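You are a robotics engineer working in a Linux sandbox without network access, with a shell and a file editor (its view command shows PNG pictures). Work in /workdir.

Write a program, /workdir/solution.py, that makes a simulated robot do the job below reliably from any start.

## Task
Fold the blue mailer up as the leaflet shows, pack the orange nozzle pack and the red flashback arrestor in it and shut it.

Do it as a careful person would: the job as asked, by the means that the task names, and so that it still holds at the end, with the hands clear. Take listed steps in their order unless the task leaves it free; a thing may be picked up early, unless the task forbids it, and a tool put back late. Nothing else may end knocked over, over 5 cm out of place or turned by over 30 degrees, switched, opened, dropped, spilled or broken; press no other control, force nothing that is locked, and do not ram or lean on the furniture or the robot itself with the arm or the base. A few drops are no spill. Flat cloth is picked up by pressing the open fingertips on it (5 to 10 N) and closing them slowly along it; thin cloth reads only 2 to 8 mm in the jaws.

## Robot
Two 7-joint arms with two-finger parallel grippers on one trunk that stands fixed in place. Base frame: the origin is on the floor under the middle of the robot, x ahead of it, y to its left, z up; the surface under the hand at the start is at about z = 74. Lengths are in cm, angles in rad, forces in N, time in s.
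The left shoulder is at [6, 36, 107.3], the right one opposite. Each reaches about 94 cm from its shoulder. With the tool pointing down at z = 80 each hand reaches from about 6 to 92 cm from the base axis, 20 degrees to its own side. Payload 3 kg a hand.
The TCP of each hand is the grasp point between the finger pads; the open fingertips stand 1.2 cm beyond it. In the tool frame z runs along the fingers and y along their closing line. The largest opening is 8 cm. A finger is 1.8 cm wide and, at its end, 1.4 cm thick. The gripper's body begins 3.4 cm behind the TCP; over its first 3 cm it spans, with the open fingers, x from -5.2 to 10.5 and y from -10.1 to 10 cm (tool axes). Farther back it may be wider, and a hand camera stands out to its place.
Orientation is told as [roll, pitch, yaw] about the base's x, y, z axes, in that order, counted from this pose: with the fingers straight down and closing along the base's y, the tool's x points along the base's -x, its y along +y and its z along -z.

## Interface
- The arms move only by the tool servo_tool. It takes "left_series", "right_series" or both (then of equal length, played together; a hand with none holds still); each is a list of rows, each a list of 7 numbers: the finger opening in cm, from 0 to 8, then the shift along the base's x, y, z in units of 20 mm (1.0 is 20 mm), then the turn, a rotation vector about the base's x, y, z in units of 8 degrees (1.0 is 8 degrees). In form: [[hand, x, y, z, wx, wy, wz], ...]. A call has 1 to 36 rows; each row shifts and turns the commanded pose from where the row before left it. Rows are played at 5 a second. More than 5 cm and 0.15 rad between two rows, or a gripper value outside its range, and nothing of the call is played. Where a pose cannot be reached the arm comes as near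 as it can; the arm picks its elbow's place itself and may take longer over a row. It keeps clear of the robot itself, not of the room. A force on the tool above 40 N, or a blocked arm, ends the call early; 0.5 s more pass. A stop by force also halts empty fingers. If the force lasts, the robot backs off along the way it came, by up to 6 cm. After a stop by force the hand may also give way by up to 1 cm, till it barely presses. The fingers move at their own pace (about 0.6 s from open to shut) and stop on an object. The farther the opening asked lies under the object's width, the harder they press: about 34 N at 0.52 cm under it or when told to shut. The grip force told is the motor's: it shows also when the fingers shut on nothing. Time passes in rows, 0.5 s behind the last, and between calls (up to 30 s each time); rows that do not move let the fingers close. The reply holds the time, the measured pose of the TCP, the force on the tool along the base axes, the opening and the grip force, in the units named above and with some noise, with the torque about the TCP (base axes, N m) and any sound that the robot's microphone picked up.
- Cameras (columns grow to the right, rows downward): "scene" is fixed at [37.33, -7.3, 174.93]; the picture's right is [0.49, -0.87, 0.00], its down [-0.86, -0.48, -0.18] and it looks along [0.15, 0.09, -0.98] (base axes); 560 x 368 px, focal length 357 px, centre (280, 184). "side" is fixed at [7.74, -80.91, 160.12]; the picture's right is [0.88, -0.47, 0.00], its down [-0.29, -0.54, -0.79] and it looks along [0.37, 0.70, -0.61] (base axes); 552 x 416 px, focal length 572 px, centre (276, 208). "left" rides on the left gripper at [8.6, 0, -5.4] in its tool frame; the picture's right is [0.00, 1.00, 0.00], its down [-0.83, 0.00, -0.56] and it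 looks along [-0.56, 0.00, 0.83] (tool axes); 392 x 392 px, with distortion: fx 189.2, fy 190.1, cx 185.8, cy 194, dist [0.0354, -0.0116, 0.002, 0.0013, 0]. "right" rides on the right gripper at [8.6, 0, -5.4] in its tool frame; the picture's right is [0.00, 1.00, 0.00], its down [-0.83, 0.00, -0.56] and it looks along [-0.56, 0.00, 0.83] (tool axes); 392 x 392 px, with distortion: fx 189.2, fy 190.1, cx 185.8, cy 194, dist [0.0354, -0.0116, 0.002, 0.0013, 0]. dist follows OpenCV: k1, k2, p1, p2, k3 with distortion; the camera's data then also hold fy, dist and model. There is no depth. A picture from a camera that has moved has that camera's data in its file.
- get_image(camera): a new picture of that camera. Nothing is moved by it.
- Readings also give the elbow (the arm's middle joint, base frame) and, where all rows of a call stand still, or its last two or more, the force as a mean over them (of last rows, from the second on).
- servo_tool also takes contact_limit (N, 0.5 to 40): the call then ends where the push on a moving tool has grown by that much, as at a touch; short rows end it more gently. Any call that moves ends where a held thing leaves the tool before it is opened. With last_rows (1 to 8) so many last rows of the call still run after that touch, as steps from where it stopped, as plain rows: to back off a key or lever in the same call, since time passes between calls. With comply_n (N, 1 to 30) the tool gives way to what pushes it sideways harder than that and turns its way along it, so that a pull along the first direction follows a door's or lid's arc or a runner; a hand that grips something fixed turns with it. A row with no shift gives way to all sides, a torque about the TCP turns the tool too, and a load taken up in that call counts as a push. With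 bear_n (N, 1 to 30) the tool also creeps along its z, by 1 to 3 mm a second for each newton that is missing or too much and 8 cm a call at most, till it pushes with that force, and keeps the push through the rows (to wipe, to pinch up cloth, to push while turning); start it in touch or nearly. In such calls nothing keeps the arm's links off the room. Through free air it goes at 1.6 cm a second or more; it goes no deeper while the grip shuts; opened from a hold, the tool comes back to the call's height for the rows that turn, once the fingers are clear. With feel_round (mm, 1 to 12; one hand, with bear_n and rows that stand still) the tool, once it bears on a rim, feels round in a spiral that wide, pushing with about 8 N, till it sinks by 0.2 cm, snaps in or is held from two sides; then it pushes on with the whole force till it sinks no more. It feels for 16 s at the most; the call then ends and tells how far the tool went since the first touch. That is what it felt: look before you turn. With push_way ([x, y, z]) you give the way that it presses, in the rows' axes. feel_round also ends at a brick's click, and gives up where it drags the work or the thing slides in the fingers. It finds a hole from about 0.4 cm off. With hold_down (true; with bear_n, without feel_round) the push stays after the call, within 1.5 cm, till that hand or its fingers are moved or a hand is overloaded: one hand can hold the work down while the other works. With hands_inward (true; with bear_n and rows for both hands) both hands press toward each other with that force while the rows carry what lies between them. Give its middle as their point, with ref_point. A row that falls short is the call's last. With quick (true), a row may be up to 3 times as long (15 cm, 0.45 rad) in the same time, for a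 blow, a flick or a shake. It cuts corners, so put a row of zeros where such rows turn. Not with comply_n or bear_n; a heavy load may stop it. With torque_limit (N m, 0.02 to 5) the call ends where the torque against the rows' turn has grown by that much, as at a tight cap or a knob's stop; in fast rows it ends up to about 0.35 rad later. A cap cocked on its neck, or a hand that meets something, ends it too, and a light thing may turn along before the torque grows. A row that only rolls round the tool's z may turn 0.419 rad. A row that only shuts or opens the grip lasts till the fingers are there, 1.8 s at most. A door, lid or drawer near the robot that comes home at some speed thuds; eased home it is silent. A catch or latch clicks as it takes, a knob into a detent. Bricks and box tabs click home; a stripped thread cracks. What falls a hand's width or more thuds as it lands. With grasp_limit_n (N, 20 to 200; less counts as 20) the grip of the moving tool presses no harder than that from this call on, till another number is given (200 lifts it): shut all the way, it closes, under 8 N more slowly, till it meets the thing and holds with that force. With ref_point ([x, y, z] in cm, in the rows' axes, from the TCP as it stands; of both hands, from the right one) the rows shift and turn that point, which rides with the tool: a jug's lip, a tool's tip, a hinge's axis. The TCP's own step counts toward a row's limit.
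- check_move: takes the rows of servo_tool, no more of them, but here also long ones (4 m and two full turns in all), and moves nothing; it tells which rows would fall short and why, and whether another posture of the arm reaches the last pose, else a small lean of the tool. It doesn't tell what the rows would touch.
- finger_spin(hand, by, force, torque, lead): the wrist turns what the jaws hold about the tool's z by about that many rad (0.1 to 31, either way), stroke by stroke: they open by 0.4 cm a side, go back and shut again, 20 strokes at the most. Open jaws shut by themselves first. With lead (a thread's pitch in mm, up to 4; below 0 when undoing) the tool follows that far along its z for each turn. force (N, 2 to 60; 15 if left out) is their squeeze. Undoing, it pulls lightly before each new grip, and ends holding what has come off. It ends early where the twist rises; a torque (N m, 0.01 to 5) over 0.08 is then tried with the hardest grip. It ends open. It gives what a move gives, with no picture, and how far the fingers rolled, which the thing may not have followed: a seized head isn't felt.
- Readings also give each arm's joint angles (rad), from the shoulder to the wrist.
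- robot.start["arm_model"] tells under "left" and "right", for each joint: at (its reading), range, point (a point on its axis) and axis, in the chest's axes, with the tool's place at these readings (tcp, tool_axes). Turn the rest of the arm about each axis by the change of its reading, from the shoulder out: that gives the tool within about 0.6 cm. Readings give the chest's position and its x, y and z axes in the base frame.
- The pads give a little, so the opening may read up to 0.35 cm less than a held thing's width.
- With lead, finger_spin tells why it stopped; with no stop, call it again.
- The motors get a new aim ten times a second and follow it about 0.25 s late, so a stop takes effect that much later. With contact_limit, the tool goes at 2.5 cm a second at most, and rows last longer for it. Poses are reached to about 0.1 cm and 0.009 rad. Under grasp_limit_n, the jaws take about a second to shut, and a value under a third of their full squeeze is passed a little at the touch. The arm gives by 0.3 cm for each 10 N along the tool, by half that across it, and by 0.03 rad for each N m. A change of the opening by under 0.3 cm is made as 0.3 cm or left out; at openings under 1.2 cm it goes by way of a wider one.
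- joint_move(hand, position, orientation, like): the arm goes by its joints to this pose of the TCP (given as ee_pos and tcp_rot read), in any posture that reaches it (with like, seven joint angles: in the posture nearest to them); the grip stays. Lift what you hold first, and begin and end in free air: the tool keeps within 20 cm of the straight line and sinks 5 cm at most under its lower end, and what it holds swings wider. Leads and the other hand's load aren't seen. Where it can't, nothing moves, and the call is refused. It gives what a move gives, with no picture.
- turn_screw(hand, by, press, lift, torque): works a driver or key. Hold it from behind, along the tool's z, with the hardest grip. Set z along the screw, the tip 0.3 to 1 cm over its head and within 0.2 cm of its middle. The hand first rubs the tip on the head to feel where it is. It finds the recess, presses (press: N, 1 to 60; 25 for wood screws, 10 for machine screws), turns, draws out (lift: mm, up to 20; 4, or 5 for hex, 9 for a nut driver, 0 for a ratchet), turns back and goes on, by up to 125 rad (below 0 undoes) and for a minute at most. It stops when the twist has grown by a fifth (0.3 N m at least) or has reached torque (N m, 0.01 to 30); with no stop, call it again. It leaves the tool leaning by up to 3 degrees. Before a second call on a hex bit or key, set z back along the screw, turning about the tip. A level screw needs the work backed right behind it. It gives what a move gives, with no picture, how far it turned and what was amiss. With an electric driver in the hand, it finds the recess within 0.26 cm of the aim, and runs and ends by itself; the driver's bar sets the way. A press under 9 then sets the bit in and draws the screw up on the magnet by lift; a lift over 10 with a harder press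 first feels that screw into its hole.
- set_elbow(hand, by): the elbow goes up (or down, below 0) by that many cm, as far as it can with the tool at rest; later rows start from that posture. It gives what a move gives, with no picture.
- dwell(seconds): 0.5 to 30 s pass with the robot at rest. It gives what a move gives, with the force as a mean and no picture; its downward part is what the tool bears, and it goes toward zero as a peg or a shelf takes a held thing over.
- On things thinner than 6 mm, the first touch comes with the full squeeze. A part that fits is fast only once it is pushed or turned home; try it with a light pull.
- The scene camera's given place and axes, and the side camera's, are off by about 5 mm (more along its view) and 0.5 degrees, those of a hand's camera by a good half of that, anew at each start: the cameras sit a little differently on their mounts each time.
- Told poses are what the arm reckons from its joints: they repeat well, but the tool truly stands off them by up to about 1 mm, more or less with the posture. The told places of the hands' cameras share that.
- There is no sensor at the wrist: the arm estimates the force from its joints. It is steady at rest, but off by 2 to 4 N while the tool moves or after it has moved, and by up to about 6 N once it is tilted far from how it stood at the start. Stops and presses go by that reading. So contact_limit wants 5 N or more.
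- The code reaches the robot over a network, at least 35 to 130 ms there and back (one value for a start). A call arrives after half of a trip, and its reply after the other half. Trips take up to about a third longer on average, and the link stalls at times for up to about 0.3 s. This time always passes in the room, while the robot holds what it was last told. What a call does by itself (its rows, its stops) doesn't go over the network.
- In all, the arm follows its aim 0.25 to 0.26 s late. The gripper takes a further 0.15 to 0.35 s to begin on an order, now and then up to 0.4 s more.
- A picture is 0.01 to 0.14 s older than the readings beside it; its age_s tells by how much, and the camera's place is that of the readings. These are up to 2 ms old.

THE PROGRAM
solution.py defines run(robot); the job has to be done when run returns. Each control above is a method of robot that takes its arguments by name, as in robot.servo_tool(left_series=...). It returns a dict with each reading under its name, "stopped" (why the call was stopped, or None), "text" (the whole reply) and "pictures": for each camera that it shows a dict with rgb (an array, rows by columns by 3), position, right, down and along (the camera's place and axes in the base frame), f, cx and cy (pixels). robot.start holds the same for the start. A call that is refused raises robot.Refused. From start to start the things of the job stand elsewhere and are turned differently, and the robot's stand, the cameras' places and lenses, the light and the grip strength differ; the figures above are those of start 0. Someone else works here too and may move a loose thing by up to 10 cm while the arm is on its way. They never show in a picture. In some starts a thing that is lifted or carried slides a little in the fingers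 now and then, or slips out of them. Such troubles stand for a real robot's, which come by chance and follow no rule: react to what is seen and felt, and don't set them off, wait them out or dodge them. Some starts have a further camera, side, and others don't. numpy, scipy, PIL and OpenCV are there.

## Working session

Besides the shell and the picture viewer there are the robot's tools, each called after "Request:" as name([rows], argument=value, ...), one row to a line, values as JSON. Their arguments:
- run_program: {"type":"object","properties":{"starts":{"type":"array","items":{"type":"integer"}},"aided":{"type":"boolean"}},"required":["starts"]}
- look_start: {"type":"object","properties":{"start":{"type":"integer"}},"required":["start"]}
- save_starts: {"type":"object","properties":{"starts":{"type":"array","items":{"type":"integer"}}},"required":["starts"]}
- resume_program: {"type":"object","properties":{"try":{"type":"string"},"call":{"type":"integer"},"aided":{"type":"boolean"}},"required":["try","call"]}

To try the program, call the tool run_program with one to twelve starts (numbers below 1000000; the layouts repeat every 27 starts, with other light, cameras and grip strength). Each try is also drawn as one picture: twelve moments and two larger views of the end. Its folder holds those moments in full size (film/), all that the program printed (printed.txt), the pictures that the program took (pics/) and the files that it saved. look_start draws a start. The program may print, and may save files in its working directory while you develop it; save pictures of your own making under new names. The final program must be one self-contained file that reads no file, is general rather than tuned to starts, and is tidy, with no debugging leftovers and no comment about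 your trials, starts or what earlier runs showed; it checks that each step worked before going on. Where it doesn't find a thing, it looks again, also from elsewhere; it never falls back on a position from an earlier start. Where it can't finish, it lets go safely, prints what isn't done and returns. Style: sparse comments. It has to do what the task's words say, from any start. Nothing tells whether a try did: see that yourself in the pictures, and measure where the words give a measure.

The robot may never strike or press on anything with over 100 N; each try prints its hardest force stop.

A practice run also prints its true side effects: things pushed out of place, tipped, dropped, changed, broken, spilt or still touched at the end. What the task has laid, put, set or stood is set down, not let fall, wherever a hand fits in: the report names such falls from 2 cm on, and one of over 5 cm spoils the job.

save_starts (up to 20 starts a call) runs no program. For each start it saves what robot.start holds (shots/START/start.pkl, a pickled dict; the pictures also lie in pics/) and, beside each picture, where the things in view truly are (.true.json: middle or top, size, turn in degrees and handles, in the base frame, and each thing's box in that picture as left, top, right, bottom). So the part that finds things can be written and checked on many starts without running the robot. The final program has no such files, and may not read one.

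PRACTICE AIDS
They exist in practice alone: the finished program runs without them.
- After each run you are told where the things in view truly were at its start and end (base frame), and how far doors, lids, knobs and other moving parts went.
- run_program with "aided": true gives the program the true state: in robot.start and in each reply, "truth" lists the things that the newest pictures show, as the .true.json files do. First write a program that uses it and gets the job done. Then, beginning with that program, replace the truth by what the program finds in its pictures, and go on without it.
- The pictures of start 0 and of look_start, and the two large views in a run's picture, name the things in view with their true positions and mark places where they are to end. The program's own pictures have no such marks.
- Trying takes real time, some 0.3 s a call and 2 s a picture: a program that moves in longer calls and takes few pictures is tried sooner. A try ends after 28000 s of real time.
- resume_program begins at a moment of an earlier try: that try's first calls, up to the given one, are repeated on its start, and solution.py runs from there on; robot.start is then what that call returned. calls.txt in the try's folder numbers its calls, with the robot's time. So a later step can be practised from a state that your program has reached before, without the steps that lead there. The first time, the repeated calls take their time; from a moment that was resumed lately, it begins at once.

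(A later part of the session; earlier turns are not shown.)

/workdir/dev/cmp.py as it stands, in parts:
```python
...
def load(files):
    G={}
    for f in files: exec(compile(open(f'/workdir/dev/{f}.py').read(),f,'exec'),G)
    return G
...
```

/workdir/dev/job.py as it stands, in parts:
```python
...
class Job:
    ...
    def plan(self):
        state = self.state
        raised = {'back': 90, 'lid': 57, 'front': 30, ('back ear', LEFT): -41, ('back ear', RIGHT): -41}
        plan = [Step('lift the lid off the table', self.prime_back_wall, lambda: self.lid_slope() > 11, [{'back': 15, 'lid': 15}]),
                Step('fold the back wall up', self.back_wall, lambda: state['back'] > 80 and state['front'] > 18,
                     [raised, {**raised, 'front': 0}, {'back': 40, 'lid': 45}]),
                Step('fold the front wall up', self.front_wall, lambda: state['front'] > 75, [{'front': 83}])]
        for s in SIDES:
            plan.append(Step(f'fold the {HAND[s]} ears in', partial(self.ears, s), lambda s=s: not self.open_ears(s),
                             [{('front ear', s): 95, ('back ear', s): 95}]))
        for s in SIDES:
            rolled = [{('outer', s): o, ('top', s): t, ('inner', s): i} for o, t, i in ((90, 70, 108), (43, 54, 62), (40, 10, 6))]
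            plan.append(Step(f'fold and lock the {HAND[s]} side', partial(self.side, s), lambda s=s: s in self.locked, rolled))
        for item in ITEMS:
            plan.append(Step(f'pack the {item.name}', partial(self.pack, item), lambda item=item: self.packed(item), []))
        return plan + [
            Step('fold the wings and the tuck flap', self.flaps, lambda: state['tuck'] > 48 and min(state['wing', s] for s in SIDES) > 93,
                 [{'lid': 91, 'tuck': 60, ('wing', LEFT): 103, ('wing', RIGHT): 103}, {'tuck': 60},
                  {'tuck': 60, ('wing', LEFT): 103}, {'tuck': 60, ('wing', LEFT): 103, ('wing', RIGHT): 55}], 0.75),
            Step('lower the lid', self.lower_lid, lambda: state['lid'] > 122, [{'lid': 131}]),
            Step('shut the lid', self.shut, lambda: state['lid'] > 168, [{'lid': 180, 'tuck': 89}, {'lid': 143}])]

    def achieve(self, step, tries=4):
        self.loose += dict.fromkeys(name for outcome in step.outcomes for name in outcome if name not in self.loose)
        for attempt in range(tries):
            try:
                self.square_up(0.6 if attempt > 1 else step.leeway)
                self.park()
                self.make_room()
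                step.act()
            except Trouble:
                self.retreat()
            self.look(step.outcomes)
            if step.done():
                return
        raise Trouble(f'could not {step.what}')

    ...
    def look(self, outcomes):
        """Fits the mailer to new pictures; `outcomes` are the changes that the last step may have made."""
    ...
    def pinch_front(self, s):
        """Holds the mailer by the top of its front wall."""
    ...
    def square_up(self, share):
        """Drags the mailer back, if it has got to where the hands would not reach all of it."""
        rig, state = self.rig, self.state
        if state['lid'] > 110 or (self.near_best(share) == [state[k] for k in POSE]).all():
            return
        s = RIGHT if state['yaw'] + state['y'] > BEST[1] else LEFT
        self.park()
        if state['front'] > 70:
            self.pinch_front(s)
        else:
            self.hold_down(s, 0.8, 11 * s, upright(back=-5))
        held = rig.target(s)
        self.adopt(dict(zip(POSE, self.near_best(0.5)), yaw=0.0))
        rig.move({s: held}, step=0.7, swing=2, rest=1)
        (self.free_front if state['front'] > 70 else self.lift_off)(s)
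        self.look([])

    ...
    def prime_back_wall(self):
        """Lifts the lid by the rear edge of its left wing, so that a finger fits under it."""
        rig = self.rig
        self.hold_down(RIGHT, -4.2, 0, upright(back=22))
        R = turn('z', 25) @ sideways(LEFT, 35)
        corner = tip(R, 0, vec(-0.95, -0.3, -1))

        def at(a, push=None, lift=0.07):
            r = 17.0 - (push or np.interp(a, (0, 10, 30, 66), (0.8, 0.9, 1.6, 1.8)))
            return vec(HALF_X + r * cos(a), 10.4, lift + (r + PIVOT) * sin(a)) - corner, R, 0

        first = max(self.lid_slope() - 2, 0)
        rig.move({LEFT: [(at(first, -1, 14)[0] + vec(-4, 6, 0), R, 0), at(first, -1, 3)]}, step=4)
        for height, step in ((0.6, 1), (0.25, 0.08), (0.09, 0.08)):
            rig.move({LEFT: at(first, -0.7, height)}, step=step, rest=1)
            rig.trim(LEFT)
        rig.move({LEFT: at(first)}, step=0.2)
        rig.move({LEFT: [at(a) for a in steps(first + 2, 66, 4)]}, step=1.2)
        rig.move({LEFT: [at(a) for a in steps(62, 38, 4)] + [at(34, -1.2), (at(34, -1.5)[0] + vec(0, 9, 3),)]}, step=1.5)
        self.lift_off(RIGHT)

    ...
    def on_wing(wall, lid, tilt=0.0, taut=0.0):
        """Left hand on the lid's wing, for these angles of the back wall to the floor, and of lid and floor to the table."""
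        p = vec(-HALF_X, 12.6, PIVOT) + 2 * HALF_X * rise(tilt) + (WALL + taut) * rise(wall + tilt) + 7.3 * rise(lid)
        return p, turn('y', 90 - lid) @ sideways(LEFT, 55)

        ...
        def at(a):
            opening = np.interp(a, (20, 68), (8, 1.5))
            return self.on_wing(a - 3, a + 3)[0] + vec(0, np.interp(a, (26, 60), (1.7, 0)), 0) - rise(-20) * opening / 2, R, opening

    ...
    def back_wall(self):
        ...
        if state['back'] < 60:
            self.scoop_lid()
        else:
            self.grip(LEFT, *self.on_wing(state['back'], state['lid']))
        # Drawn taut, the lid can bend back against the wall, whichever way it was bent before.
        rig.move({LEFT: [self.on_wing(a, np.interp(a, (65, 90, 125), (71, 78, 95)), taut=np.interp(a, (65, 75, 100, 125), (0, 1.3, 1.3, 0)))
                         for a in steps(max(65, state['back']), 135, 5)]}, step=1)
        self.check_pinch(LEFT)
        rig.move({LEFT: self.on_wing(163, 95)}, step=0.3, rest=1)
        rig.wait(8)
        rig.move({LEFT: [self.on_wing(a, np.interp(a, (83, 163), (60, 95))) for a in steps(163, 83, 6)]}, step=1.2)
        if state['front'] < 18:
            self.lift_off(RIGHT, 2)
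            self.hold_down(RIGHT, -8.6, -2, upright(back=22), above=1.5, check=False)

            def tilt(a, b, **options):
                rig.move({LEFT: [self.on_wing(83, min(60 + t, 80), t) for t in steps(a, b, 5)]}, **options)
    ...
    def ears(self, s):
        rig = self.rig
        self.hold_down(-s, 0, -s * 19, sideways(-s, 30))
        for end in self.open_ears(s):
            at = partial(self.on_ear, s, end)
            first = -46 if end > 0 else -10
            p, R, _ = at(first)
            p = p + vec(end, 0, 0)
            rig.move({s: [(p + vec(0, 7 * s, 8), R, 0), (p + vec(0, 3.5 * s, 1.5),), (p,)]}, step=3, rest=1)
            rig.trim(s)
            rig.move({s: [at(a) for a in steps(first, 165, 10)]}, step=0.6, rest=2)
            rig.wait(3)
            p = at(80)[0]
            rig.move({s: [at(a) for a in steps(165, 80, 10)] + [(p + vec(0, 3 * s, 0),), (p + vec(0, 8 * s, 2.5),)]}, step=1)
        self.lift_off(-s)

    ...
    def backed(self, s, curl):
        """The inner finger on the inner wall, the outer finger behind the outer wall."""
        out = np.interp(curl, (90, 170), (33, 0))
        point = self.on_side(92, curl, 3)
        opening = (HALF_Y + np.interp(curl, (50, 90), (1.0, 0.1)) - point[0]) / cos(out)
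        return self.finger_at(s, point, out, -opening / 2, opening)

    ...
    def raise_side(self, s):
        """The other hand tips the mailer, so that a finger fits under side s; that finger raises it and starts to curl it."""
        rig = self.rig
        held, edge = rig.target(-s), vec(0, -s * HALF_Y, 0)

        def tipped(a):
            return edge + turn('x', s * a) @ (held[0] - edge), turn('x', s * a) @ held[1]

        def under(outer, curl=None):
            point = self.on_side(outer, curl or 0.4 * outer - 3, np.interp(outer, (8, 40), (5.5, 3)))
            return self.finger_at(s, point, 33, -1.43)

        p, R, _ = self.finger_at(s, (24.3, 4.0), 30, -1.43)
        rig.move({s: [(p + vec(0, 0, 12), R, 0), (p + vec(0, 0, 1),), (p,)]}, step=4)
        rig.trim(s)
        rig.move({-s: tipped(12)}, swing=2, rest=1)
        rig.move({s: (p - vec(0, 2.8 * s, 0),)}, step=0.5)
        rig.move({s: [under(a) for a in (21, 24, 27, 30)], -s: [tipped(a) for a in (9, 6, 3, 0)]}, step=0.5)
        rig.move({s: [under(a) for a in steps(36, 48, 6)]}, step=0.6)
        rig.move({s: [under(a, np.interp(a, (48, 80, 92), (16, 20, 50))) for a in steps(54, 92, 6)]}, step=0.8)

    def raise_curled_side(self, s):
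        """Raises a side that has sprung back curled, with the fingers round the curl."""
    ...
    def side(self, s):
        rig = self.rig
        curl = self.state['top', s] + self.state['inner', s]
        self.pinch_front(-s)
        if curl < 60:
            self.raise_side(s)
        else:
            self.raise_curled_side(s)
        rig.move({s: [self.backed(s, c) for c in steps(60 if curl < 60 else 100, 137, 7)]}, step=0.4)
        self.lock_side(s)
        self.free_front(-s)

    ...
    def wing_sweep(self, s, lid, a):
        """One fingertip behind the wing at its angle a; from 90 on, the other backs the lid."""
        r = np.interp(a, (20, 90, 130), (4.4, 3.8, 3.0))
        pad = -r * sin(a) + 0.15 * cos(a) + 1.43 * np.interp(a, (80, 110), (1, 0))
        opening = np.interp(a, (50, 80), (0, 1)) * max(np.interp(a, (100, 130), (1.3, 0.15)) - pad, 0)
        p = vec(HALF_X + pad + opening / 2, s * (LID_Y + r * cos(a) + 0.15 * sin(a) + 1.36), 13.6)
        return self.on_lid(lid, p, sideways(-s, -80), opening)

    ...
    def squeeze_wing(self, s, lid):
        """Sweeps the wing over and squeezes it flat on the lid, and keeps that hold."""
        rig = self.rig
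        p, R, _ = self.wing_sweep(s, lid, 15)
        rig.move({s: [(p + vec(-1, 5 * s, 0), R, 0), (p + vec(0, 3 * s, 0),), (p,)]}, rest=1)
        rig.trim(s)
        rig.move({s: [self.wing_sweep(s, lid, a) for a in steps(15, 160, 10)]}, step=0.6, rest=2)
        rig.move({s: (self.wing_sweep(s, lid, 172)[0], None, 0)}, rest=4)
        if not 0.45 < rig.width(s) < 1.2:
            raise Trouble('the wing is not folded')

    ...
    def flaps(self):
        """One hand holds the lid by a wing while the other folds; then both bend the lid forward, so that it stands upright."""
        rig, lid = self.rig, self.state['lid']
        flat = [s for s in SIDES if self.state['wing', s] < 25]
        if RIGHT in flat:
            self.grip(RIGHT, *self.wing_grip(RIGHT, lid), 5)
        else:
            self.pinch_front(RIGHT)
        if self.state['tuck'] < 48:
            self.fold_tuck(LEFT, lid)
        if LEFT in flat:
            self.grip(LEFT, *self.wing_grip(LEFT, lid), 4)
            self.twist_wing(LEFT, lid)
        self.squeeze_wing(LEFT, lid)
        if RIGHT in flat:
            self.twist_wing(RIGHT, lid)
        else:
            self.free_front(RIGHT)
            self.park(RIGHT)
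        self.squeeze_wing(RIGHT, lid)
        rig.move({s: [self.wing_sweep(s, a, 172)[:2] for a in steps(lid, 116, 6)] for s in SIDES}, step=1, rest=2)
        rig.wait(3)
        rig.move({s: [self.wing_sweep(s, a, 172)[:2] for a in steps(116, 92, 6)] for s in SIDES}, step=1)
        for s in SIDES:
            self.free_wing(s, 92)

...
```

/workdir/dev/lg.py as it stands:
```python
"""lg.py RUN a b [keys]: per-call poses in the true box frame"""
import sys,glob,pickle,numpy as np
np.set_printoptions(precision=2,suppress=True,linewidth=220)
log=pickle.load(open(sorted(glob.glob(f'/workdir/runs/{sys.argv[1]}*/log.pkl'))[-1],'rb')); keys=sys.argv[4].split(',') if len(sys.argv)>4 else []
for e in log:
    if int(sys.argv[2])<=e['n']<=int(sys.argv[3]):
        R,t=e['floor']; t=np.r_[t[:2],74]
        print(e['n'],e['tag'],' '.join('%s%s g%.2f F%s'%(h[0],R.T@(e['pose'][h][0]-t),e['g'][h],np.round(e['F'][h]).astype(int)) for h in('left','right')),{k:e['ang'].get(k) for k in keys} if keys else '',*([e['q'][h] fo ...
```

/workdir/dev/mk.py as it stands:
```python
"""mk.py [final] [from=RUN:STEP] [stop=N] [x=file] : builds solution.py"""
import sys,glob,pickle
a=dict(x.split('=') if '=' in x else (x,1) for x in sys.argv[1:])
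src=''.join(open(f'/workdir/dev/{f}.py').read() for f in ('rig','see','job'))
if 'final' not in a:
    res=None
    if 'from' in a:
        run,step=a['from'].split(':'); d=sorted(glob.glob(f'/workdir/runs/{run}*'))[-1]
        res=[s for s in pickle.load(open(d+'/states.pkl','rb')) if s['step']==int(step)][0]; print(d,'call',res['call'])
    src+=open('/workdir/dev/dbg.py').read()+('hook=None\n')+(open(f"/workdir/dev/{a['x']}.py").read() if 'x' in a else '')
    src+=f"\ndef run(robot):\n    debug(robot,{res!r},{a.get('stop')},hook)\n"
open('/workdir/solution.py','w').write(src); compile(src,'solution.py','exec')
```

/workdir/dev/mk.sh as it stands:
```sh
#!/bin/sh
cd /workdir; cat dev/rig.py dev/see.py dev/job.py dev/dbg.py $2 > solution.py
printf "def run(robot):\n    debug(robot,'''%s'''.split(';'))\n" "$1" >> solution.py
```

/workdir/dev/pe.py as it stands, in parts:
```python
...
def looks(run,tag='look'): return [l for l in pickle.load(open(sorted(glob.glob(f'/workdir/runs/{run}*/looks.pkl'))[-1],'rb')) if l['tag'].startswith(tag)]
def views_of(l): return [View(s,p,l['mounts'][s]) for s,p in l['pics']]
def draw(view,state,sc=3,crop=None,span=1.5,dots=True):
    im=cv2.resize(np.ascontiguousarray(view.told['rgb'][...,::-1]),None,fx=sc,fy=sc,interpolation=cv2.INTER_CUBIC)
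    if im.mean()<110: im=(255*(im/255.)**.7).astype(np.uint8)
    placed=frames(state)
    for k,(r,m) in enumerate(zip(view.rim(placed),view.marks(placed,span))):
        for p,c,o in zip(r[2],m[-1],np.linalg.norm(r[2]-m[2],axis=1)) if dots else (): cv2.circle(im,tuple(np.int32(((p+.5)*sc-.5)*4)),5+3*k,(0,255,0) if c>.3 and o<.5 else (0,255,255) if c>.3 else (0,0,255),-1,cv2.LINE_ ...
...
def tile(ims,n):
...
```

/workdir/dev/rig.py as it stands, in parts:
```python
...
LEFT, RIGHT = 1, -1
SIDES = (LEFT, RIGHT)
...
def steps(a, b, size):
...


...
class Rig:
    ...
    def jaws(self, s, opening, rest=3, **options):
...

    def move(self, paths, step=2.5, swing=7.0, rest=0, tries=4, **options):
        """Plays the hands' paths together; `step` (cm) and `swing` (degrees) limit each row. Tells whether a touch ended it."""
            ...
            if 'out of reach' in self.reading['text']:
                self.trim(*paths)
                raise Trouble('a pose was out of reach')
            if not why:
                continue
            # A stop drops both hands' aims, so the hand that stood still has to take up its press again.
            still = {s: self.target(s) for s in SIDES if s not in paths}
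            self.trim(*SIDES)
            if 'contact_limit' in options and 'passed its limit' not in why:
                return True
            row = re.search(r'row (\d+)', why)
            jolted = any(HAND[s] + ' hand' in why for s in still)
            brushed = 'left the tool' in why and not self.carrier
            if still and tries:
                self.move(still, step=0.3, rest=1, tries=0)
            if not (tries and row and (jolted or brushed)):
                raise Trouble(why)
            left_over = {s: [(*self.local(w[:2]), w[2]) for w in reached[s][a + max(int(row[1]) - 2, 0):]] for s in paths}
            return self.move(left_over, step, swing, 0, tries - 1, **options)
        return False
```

```bash
cd /workdir; awk '/^== 8/{f=1} /^== 9/{f=0} f{print}' runs/058_start136/marks.txt | grep -v packed | sed 's/(the readings are from after the stop); the command[a-z]*//; s/the commanded pose is now the measured one//' | cut -c1-190 | head -42; python3 dev/lg.py 058_start136 219 223 | cut -c1-120;  python3 dev/lg.py 058_start136 238 241 | cut -c1-120; sed -n '222,223p' runs/058_start136/calls.txt | cut -c1-300
```

```text
== 8 pack the flashback arrestor call 211 clock 484 real 642
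   close flashback arrestor [  6.96 -33.44 -63.22] true [  6.68 -32.65] -64
   close flashback arrestor [  6.84 -33.34 -61.04] true [  6.68 -32.65] -64
[219] take:988 g7.97/7.99
[220] take:990 g7.97/2.11
[221] pack:1024 red[ -0.1 -23.   11.2] y-178 t0
[222] pack:1027 NOTE heard: thud stopped in row 5 (right hand): the held thing left the tool;  red[  0.  -18.2   0.8] y-175 t0
TROUBLE pack:1027 stopped in row 5 (right hand): the held thing left the tool; 
   look:586 share 0.86 n2 0.4s x+0.08 y-0.09 yaw-0.29 Lid57(57)
   close flashback arrestor [ -0.23 -18.22   1.33] true [ -0.94 -18.08] 2
[239] slide_away:964 NOTE stopped in row 13 (right hand): the force on the tool changed by as much as was asked; the commanded pose now lies on the row's li
[240] slide_away:965 NOTE stopped in row 15 (right hand): the force on the tool passed its limit at 40 N  red[  0.1 -19.    0.9] y-176 t60
TROUBLE slide_away:965 stopped in row 15 (right hand): the force on the tool passed its limit at 40 N  pose is now the measured one
   look:586 share 0.87 n2 0.5s x+0.11 y-0.10 yaw-0.34 Lid57(57)
   close flashback arrestor [ -0.22 -18.97   0.06] true [ -0.89 -18.88] 1
[257] slide_away:964 NOTE stopped in row 13 (right hand): the force on the tool changed by as much as was asked; the commanded pose now lies on the row's li
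[258] slide_away:965 red[  1.  -33.1   0.8] y179 t60
   close flashback arrestor [  0.09 -33.29  -4.32] true [ -0.64 -33.01] -4
   close flashback arrestor [  0.07 -33.27  -3.41] true [ -0.64 -33.01] -4
   close flashback arrestor [  0.3  -33.32  -4.21] true [ -0.64 -33.01] -4
[268] take:988 g7.97/7.99
[269] take:990 g7.97/2.11
[270] pack:1024 red[  0.  -23.   11.3] y-178 t60
[271] pack:1027 red[ 0.4 -3.7  9.2] y-177 t48
   has_moved:594 share 0.70 n1 0.2s x+0.07 y-0.12 yaw-0.30 
[273] set_down:1002 red[ 0.2 -3.7  1.7] y-177 t48
[274] set_down:1005 red[ 0.2 -3.9  1.2] y-177 t60
   look:586 share 0.87 n2 0.5s x+0.11 y-0.10 yaw-0.32 Lid57(57)
219 take:988 l[ 5.89 21.6  27.01] g7.97 F[0 0 0] r[  6.85 -33.61   1.59] g7.99 F[-1 -1  1] 
220 take:990 l[ 5.89 21.6  27.01] g7.97 F[1 0 0] r[  6.86 -33.61   1.62] g2.11 F[0 0 1] 
221 pack:1024 l[ 5.89 21.6  27.  ] g7.97 F[ 0  0 -1] r[ -0.48 -23.05  11.99] g2.11 F[0 2 0] 
222 pack:1027 l[ 5.82 21.61 26.99] g7.97 F[ 0  0 -1] r[  0.07 -15.13  11.16] g0.00 F[1 1 0] 
223 pack:1027 l[ 5.9  21.57 27.03] g7.97 F[ 0  0 -1] r[  0.05 -15.16  11.17] g0.00 F[0 1 0] 
238 slide_away:963 l[ 5.87 21.65 27.  ] g7.97 F[0 0 2] r[ -0.26 -17.63   6.49] g0.00 F[-1 -1  0] 
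239 slide_away:964 l[ 5.87 21.63 27.  ] g7.97 F[0 0 2] r[ -0.25 -17.62   3.35] g0.00 F[ 0 -1  0] 
240 slide_away:965 l[ 5.87 21.63 27.  ] g7.97 F[-2  1  1] r[ -0.25 -25.71   1.47] g0.10 F[-1 -1 -1] 
241 slide_away:965 l[ 5.87 21.64 27.  ] g7.97 F[-2  1  1] r[ -0.24 -25.66   1.45] g0.00 F[-1 -2 -1] 
222 503.1 s servo_tool
223 504.1 s servo_tool
```

```bash
cd /workdir; cat dev/pe.py; cat dev/tl.py; grep -h -E '^   look.* T[0-9]+\(' runs/05[568]*/marks.txt | sed 's/.*yaw[-+0-9.]* //' | head -40 | tr '\n' ';'
```

```text
import sys,pickle,glob,time
for f in ('rig','see'): exec(compile(open(f'/workdir/dev/{f}.py').read(),f,'exec'))
np.set_printoptions(precision=2,suppress=True,linewidth=200)
NAME={'front':'front wall','back':'back wall','lid':'lid','tuck':'tuck flap'}
for s in SIDES:
    for k,v in {'front ear':'front ear','back ear':'back ear','outer':'outer wall','top':'wall top','inner':'inner wall','wing':'lid wing'}.items(): NAME[k,s]=HAND[s]+' '+v
def true_state(l):
    t=l['truth']; m=t['blue mailer']; st={k:t.get('blue mailer '+v,{}).get('now',0) for k,v in NAME.items()}
    st['lid']+=st['back']; st.update(x=m['centre'][0],y=m['centre'][1],yaw=m['yaw']+90.); return st
def looks(run,tag='look'): return [l for l in pickle.load(open(sorted(glob.glob(f'/workdir/runs/{run}*/looks.pkl'))[-1],'rb')) if l['tag'].startswith(tag)]
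def views_of(l): return [View(s,p,l['mounts'][s]) for s,p in l['pics']]
def draw(view,state,sc=3,crop=None,span=1.5,dots=True):
    im=cv2.resize(np.ascontiguousarray(view.told['rgb'][...,::-1]),None,fx=sc,fy=sc,interpolation=cv2.INTER_CUBIC)
    if im.mean()<110: im=(255*(im/255.)**.7).astype(np.uint8)
    placed=frames(state)
    for k,(r,m) in enumerate(zip(view.rim(placed),view.marks(placed,span))):
        for p,c,o in zip(r[2],m[-1],np.linalg.norm(r[2]-m[2],axis=1)) if dots else (): cv2.circle(im,tuple(np.int32(((p+.5)*sc-.5)*4)),5+3*k,(0,255,0) if c>.3 and o<.5 else (0,255,255) if c>.3 else (0,0,255),-1,cv2.LINE_AA,shift=2)
    return im if crop is None else im[crop[1]*sc:crop[3]*sc,crop[0]*sc:crop[2]*sc]
def tile(ims,n):
    H=max(i.shape[0] for i in ims); W=max(i.shape[1] for i in ims); out=np.zeros(((len(ims)+n-1)//n*H,n*W,3),np.uint8)
    for k,i in enumerate(ims): out[k//n*H:k//n*H+i.shape[0],k%n*W:k%n*W+i.shape[1]]=i
    cv2.imwrite('/workdir/viz/a.png',out)
SH={'x':'x','y':'y','yaw':'yaw','front':'F','back':'B','lid':'L','tuck':'T'}
for s in SIDES:
    for k,v in {'front ear':'Fe','back ear':'Be','outer':'O','top':'T','inner':'I','wing':'W'}.items(): SH[k,s]=HAND[s][0]+v
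def diff(st,t,names): return ' '.join(f"{SH[k]}{st[k]-t[k]:+.2f}" if k in POSE else f"{SH[k]}{t[k]:.0f}{st[k]-t[k]:+.0f}" for k in names)
exec(open('/workdir/dev/pe.py').read()); SC={}
sel=eval(sys.argv[2]) if len(sys.argv)>2 else None
for run in sys.argv[1].split(','):
    for i,l in enumerate(looks(run)):
        if sel and i not in sel: continue
        SC.clear(); t=true_state(l); st,q=locate(views_of(l),l['guesses'],l['loose'])
        def margin(a,s): k=s.argmax(); return '%.0f/%.0f'%(s[k],s[np.abs(a-a[k])>14].max())
        print(run[-8:],i,'%.2f'%q,diff(st,t,POSE+l['loose']),'|',' '.join(SH[k]+':'+margin(*v) for k,v in SC.items()))
Lid133(131) T55(60);Lid94(90) T54(60);Lid133(131) T55(60) lW106(103);Lid94(89) T42(60) lW108(103) rW109(103);Lid91(89) T54(60) rW101(103);Lid133(131) T54(60) lW109(103);Lid173(182) T86(88) lW109(103);Lid93(91) T53(60);Lid133(131) T54(60) lW107(103);Lid174(181) T85(89) lW107(103);Lid91(90) T56(60);Lid133(131) T54(60) lW110(103) rW106(103);Lid94(90) T45(60) lW106(103) rW107(103);Lid89(88) T36(38);Lid92(89) T35(38);Lid92(90) T35(38);Lid52(53) T4(-0);Lid93(90) T54(60);Lid133(131) T54(60) lW108(103);Lid92(90) T55(60);Lid133(131) T53(60) lW108(103);Lid92(90) T56(60);Lid133(131) T55(60) lW106(103);
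```

```bash
cd /workdir; cat > /tmp/a.py <<'E'
exec(open('/workdir/dev/pe.py').read())
L=looks('058_start119'); l=[l for l in L if 40<l['state']['tuck']<50][0]; st={**l['state'],'lid':90,'tuck':60,('wing',1):103,('wing',-1):103}
l2=looks('056_start122')[-1]; st2={**l2['state'],'lid':181,'tuck':89,('wing',1):103,('wing',-1):103}
v=views_of(l); v2=views_of(l2)
tile([draw(v[0],st,3,(150,20,392,260)),draw(v[1],st,3,(0,20,242,260)),draw(v2[0],st2,3,(130,90,372,300)),draw(v2[1],st2,3,(0,90,242,300))],2)
E
python3 /tmp/a.py
```

```text
(no output)
```

View /workdir/viz/a.png

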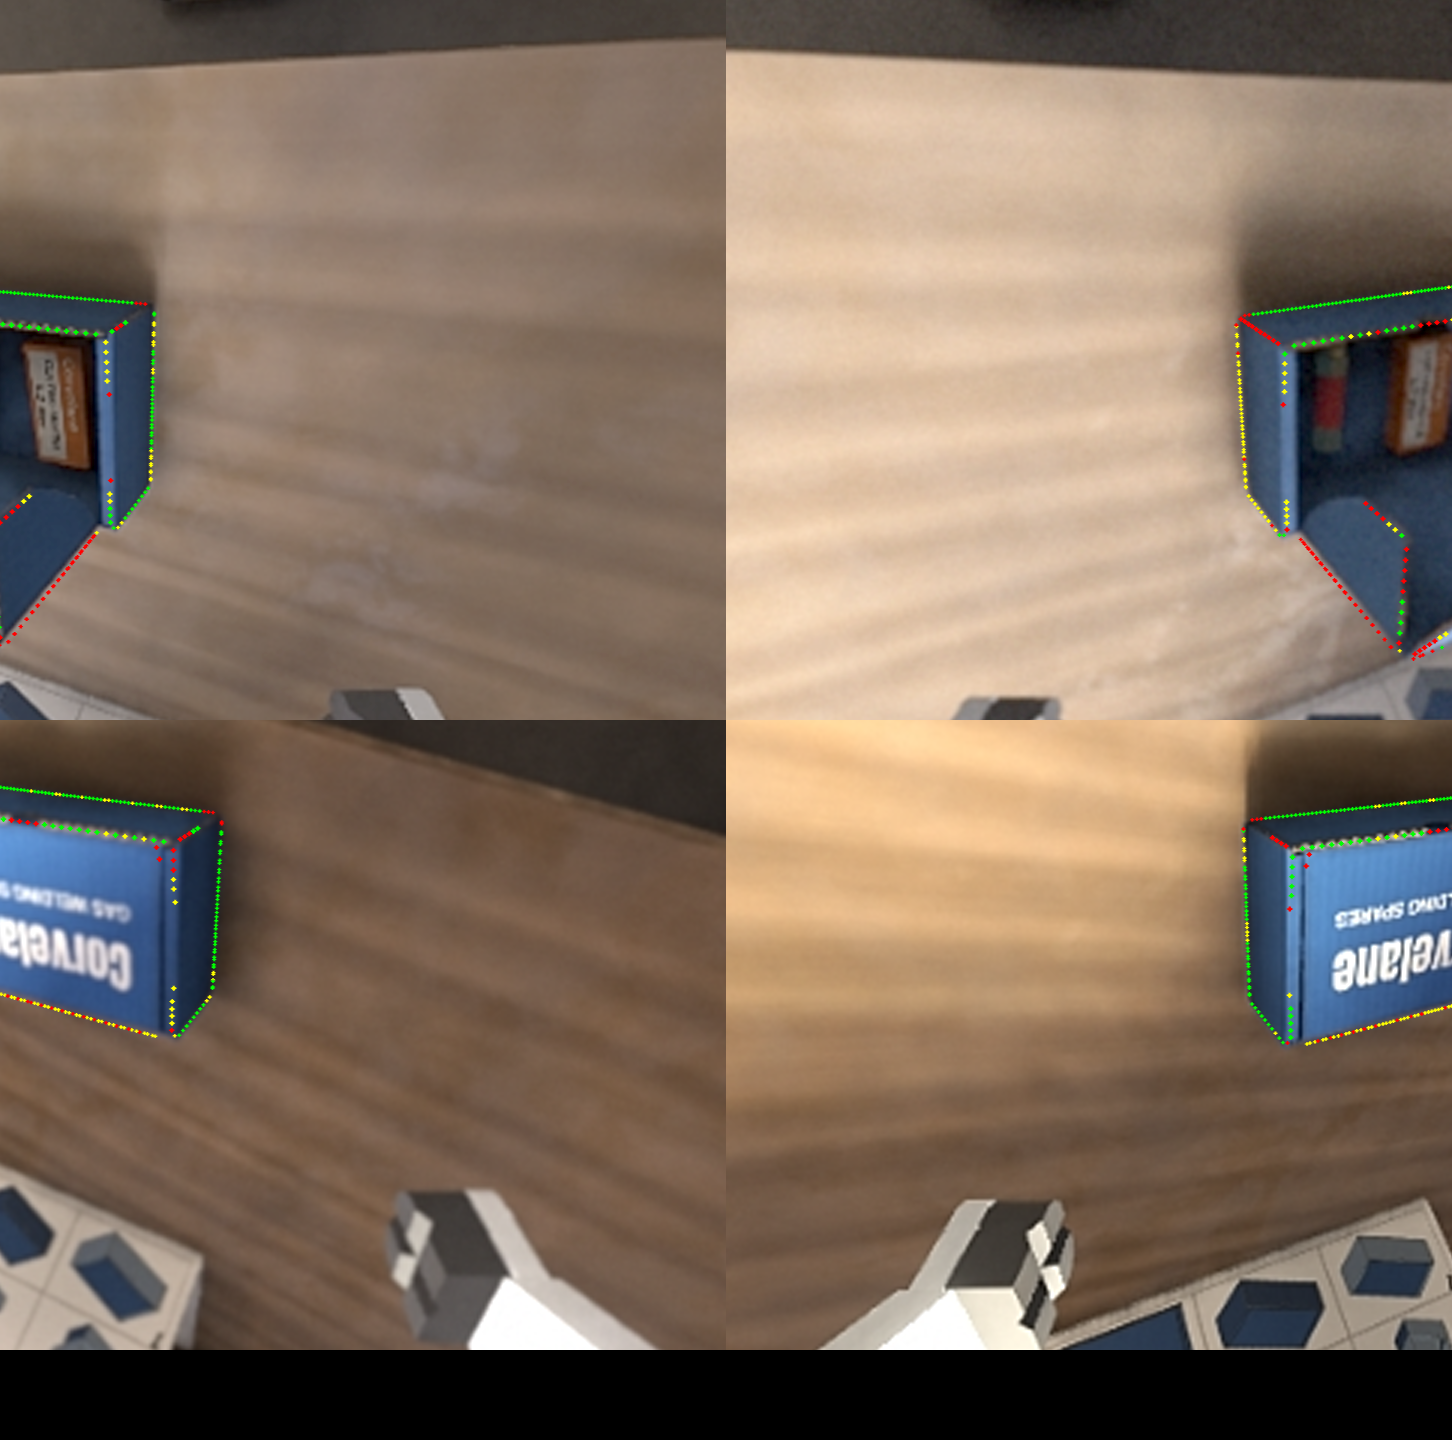

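```bash
cd /workdir; cp dev/job.py dev/job_058.py; python3 - <<'E'
p='dev/rig.py'; s=open(p).read()
def rep(a,b,n=1):
    global s
    assert s.count(a)==n,(a,s.count(a)); s=s.replace(a,b)
rep("""            if 'contact_limit' in options and 'passed its limit' not in why:
                return True
            row =""","""            if still and tries:
                self.move(still, step=0.3, rest=1, tries=0)
            if 'contact_limit' in options and 'passed its limit' not in why:
                return True
            row =""")
rep("""            if still and tries:
                self.move(still, step=0.3, rest=1, tries=0)
            if not (tries""","""            if not (tries""")
open(p,'w').write(s)
p='dev/job.py'; s=open(p).read()
rep("def achieve(self, step, tries=4)","def achieve(self, step, tries=6)")
rep("lambda: state['tuck'] > 48 and min(state['wing', s] for s in SIDES) > 93,","lambda: state['tuck'] > 28 and min(state['wing', s] for s in SIDES) > 88,")
rep("if self.state['tuck'] < 48:","if self.state['tuck'] < 28:")
rep("if state['lid'] > 110 or (self.near_best","if state['lid'] > 75 or (self.near_best")
rep("rig.move({LEFT: at(first)}, step=0.2)","rig.move({LEFT: at(first, lift=0.02)}, step=0.2)")
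rep("rig.move({LEFT: self.on_wing(163, 95)}, step=0.3, rest=1)","rig.move({LEFT: self.on_wing(163, 95)}, step=0.3, rest=1, contact_limit=17)")
rep("""            rig.move({s: [at(a) for a in steps(first, 165, 10)]}, step=0.6, rest=2)
""","""            rig.move({s: [at(a) for a in (*steps(first, 80, 10), 80, 80, *steps(80, 165, 10))]}, step=0.6, rest=2)
""")
rep("""        rig.move({s: [self.wing_sweep(s, lid, a) for a in steps(15, 160, 10)]}, step=0.6, rest=2)
""","""        rig.move({s: [self.wing_sweep(s, lid, a) for a in (*steps(15, 80, 10), 80, 80, *steps(80, 160, 10))]}, step=0.6, rest=2)
""")
rep("np.interp(curl, (50, 90), (1.0, 0.1))","np.interp(curl, (55, 69, 90), (3.2, 1.5, 0.1))")
rep("""        rig.move({s: [under(a, np.interp(a, (48, 80, 92), (16, 20, 50))) for a in steps(54, 92, 6)]}, step=0.8)
""","""        rig.move({s: [under(a, np.interp(a, (48, 80, 92), (16, 20, 50))) for a in steps(54, 92, 6)]}, step=0.8)
        rig.jaws(s, 7.4, rest=4)
""")
rep("""        curl = self.state['top', s] + self.state['inner', s]
        self.pinch_front(-s)
        if curl < 60:
            self.raise_side(s)
        else:
            self.raise_curled_side(s)
        rig.move({s: [self.backed(s, c) for c in steps(60 if curl < 60 else 100, 137, 7)]}, step=0.4)
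""","""        curled = self.state['top', s] + self.state['inner', s] > 100
        self.pinch_front(-s)
        (self.raise_curled_side if curled else self.raise_side)(s)
        rig.move({s: [self.backed(s, c) for c in steps(100 if curled else 55, 137, 7)]}, step=0.4)
""")
rep("((90, 70, 108), (43, 54, 62), (40, 10, 6))","((90, 70, 108), (43, 54, 62), (45, 60, 2), (40, 10, 6))")
open(p,'w').write(s)
E
cat > dev/x1.py <<'E'
def hook(job):
    job.look([{('outer',1):45,('top',1):60,('inner',1):2}])
E
python3 - <<'E'
import pickle
for s in pickle.load(open('/workdir/runs/058_start127/states.pkl','rb')): print(s['step'],s['call'],end='; ')
E
grep -n -E 'look:586|^\[1[56][0-9]\]' runs/058_start127/marks.txt | sed -n '8,22p' | cut -c1-80; sed -n '156,164p' runs/058_start127/calls.txt; python3 dev/mk.py from=058_start127:5 stop=7
```

```text
0 6; 1 33; 2 82; 3 98; 4 117; 5 136; 5 281; 69:[152] retreat:696 F=84 lO=54 lT=90 lI=5 @49.4,-5.8,-0.1 y2
70:[155] retreat:696 lO=61 lT=81
71:[156] draw_back:638 lO=45 lT=55 lI=1
72:   look:586 share 0.85 n2 3.0s x+0.06 y-0.12 yaw-0.41 B82(82) Lid50(50) F84(8
73:[164] pinch_front:661 g4.50/8.01 lT=76 lI=4
75:[166] pinch_front:665 g2.49/8.01 lO=31 lT=106 lI=7 @49.7,-6.2,-0.1 y3
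76:[167] pinch:650 g0.27/8.01 F=90 @49.3,-6.3,-0.1 y2
77:[168] square_up:685 @49.8,-0.6,0.0 y0
78:[169] free_front:669 F=84
80:   look:586 share 0.85 n2 1.9s x+0.07 y-0.10 yaw-0.40 B81(81) Lid50(49) F84(8
93:   look:586 share 0.86 n2 3.3s x+0.02 y-0.12 yaw-0.58 B80(80) Lid48(48) F84(8
101:   look:586 share 0.85 n2 1.8s x+0.08 y-0.15 yaw+0.02 B80(80) Lid48(48) F84(
116:   look:586 share 0.86 n2 3.5s x+0.03 y-0.12 yaw-0.17 B79(79) Lid47(47) F84(
124:   look:586 share 0.82 n2 1.9s x+0.02 y-0.14 yaw-0.33 B79(79) Lid47(47) F84(
149:   look:586 share 0.81 n2 3.3s x+0.12 y-0.15 yaw+0.29 B84(84) Lid53(52) F84(
156 385.9 s servo_tool
157 386.9 s servo_tool
158 390.3 s servo_tool
159 390.4 s get_image
160 390.5 s get_image
161 395.7 s servo_tool
162 397.3 s joint_move
163 398.9 s joint_move
164 403.2 s servo_tool
/workdir/runs/058_start127 call 136
```

Request:
resume_program(try="058_start127", call=136, aided=true)

```text
start 127: the program ran to its end; ended at 481 s after 64 calls; force stops 1, the hardest at 40 N; side effects: none; picture: runs/059_start127/film.png
truly, at the start (base frame, cm): blue mailer middle [48.4, -4.2, 74.1], turned -90.0 degrees; orange nozzle pack middle [55.2, 39.2, 74.9], turned -119.0 degrees; blue mailer inside top [48.8, -4.2, 74.3], turned -90.0 degrees; red flashback arrestor middle [55.1, -27.3, 75.0], turned -128.0 degrees; blue mailer right back ear middle [57.6, -16.5, 74.1], turned to 0.0 degrees (shut 90.0, open 0.0); blue mailer right lid wing middle [67.0, -15.2, 74.1], turned to 0.0 degrees (shut 90.0, open 0.0); blue mailer right wall top middle [48.4, -20.7, 74.1], turned to 0.0 degrees (shut 90.0, open 0.0); blue mailer right outer wall middle [48.4, -17.2, 74.1], turned to 0.0 degrees (shut 90.0, open 0.0);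 blue mailer right inner wall middle [48.4, -24.2, 74.1], turned to 0.0 degrees (shut 90.0, open 0.0); blue mailer back wall middle [57.7, -4.2, 74.1], turned to -0.0 degrees (shut 90.0, open 0.0); blue mailer lid middle [66.8, -4.2, 74.1], turned to -0.0 degrees (shut 90.0, open 0.0); blue mailer right front ear middle [39.2, -16.5, 74.1], turned to -0.0 degrees (shut 90.0, open 0.0); blue mailer left inner wall middle [48.3, 15.7, 74.1], turned to 0.0 degrees (shut 90.0, open 0.0); blue mailer left back ear middle [57.5, 8.0, 74.1], turned to 0.0 degrees (shut 90.0, open 0.0); blue mailer left wall top middle [48.3, 12.2, 74.1], turned to 0.0 degrees (shut 90.0, open 0.0); blue mailer left lid wing middle [66.9, 6.9, 74.1], turned to 0.0 degrees (shut 90.0, open 0.0)
truly, at the end (base frame, cm): blue mailer middle [49.3, -4.5, 74.1], turned -88.0 degrees; orange nozzle pack middle [55.2, 39.2, 74.9], turned -119.0 degrees; blue mailer inside top [49.7, -4.5, 74.3], turned -88.0 degrees; red flashback arrestor middle [55.2, -38.2, 75.0], turned -128.0 degrees; blue mailer left lid wing middle [58.3, 6.9, 85.6], turned to -0.3 degrees (shut 90.0, open 0.0); blue mailer right lid wing middle [59.2, -15.2, 85.6], turned to -0.0 degrees (shut 90.0, open 0.0); blue mailer right wall top middle [49.7, -14.1, 80.5], turned to 87.2 degrees (shut 90.0, open 0.0); blue mailer left wall top middle [48.9, 5.0, 80.5], turned to 85.8 degrees (shut 90.0, open 0.0); blue mailer right front ear middle [46.3, -14.2, 77.2], turned to 89.5 degrees (shut 90.0, open 0.0); blue mailer left front ear middle [45.5, 4.8, 77.2], turned to 89.5 degrees (shut 90.0, open 0.0); blue mailer right outer wall middle [49.7, -14.4, 77.3], turned to 89.6 degrees (shut 90.0, open 0.0); blue mailer left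 outer wall middle [48.9, 5.3, 77.3], turned to 89.6 degrees (shut 90.0, open 0.0); blue mailer right inner wall middle [49.7, -13.7, 77.4], turned to 92.1 degrees (shut 90.0, open 0.0); blue mailer left inner wall middle [48.9, 4.6, 77.4], turned to 93.5 degrees (shut 90.0, open 0.0); blue mailer left back ear middle [52.3, 5.1, 77.2], turned to 89.5 degrees (shut 90.0, open 0.0); blue mailer right back ear middle [53.1, -13.9, 77.2], turned to 89.5 degrees (shut 90.0, open 0.0)
truly, parts that move: blue mailer right back ear turns from 90 (shut) to 0 (open) degrees: 0 at the start, -71.1 to 164.8 on the way, 89.5 at the end; blue mailer right lid wing turns from 90 (shut) to 0 (open) degrees: 0 at the start, 0 to 0 on the way, -0 at the end; blue mailer right wall top turns from 90 (shut) to 0 (open) degrees: 0 at the start, -0.5 to 99.2 on the way, 87.2 at the end; blue mailer right outer wall turns from 90 (shut) to 0 (open) degrees: 0 at the start, 0 to 90.5 on the way, 89.6 at the end; blue mailer right inner wall turns from 90 (shut) to 0 (open) degrees: 0 at the start, 0 to 107.9 on the way, 92.1 at the end; blue mailer back wall turns from 90 (shut) to 0 (open) degrees: -0 at the start, -0 to 158.8 on the way, 89.3 at the end; blue mailer lid turns from 90 (shut) to 0 (open) degrees: -0 at the start, -64.3 to 51.4 on the way, -31 at the end; blue mailer right front ear turns from 90 (shut) to 0 (open) degrees: -0 at the start, -13.8 to 164.1 on the way, 89.5 at the end
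```

```bash
cd /workdir; d=$(ls -d runs/* | tail -1); echo $d; grep -v -E 'pinch_front|has_moved|jaws' $d/marks.txt | cut -c1-140 | head -60
```

```text
runs/059_start127
[0] start lFe=96 lBe=95 rFe=95 rBe=95 @49.3,-4.4,0.0 y3 ora[ 5.9 43.6  0.7] y-119 t0 red[  5.9 -33.8   0.8] y-128 t0
== 5 fold and lock the left side call 2 clock 345 real 1
[3] park:538 Lid=-32
[9] pinch:650 g8.01/0.27 F=90
[11] raise_side:871 B=82 rO=12 @49.3,-4.8,2.0 y3 t12
[13] raise_side:873 lO=26 lT=12 lI=11 rO=1 @49.2,-4.8,0.0 y2
[14] raise_side:874 lO=38 lT=24
[15] raise_side:875 lO=91 lT=35
[16] raise_side:876 lFe=100 lT=40
[17] side:927 lFe=96 lT=76 lI=58
[18] lock_side:897 g2.34/0.27 lFe=93 lBe=91 lT=85 lI=74
[19] lock_side:899 g1.50/0.27 lFe=90 lT=74 lI=98 @49.2,-4.5,0.0 y3
[20] lock_side:900 g1.44/0.27
[21] lock_side:902 g0.93/0.27 lT=78 lI=102
[22] lock_side:907 g1.53/0.27
[23] lock_side:909 NOTE heard: click, click g1.53/0.27 B=88 lI=99
[24] lock_side:910 g0.93/0.27 lT=82
[25] lock_side:911 g1.53/0.27
[26] lock_side:912 g1.53/0.27 lT=86 lI=93
[27] lock_side:919 g3.03/0.27
   look:586 share 0.87 n2 0.7s x+0.05 y-0.17 yaw+0.25 Lid56(56)
== 6 fold and lock the right side call 33 clock 411 real 143
[40] pinch:650 g0.27/7.95
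[42] raise_side:871 @49.2,-4.3,2.0 y2 t12
[44] raise_side:873 rO=27 rT=11 rI=10 @49.3,-4.5,0.0 y2
[45] raise_side:874 rO=46
[46] raise_side:875 rO=90 rT=34
[47] raise_side:876 rT=40
[48] side:927 rT=99 rI=30
[49] lock_side:897 g0.27/2.22 rBe=92 rI=60
[50] lock_side:899 g0.27/1.53 rFe=90 rBe=90 rT=78 rI=92
[51] lock_side:900 g0.27/1.50 @49.2,-4.8,0.0 y2
[52] lock_side:902 g0.27/0.90 rT=72 rI=108
[53] lock_side:907 g0.27/1.50 rT=78 rI=101
[54] lock_side:909 NOTE heard: click, click g0.27/1.50 rT=82 rI=97
[55] lock_side:910 g0.27/0.93
[56] lock_side:911 g0.27/1.53 @49.3,-4.5,0.0 y3
[57] lock_side:912 g0.27/1.53 rT=87 rI=92
[58] lock_side:919 g0.27/3.03
   look:586 share 0.85 n2 0.5s x+0.07 y-0.21 yaw+0.26 Lid59(58)
== end call 64 clock 481 real 269 F=90 B=89 Lid=-31 T=-0 lFe=90 lBe=90 lO=90 lT=86 lI=94 lW=-0 rFe=90 rBe=90 rO=90 rT=87 rI=92 rW=-0
```

```bash
cd /workdir; ls; ls dev; wc -l dev/rig.py dev/see.py dev/job.py dev/dbg.py; cat dev/mk.py
```

```text
__pycache__
dev
pics
runs
shots
solution.py
start0
tr.py
viz
cam.py
chk.py
clr.py
cmp.py
dbg.py
dbg_old.py
dry.py
e1.py
e2.py
e3.py
e4.py
e5.py
e6.py
e7.py
e8.py
geo.py
job.py
job_056.py
job_058.py
job_old.py
kin.py
lg.py
lib.py
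lv.py
m.py
mk.py
mk.sh
mm
pe.py
reg.py
res.py
rig.py
rig_old.py
sb.py
scan.py
see.py
see_old.py
sim.py
sum.sh
t.py
ti.py
tl.py
v.py
view.py
x1.py
x2.py
  169 dev/rig.py
  308 dev/see.py
  707 dev/job.py
  101 dev/dbg.py
 1285 total
"""mk.py [final] [from=RUN:STEP] [stop=N] [x=file] : builds solution.py"""
import sys,glob,pickle
a=dict(x.split('=') if '=' in x else (x,1) for x in sys.argv[1:])
src=''.join(open(f'/workdir/dev/{f}.py').read() for f in ('rig','see','job'))
if 'final' not in a:
    res=None
    if 'from' in a:
        run,step=a['from'].split(':'); d=sorted(glob.glob(f'/workdir/runs/{run}*'))[-1]
        res=[s for s in pickle.load(open(d+'/states.pkl','rb')) if s['step']==int(step)][0]; print(d,'call',res['call'])
    src+=open('/workdir/dev/dbg.py').read()+('hook=None\n')+(open(f"/workdir/dev/{a['x']}.py").read() if 'x' in a else '')
    src+=f"\ndef run(robot):\n    debug(robot,{res!r},{a.get('stop')},hook)\n"
open('/workdir/solution.py','w').write(src); compile(src,'solution.py','exec')
```

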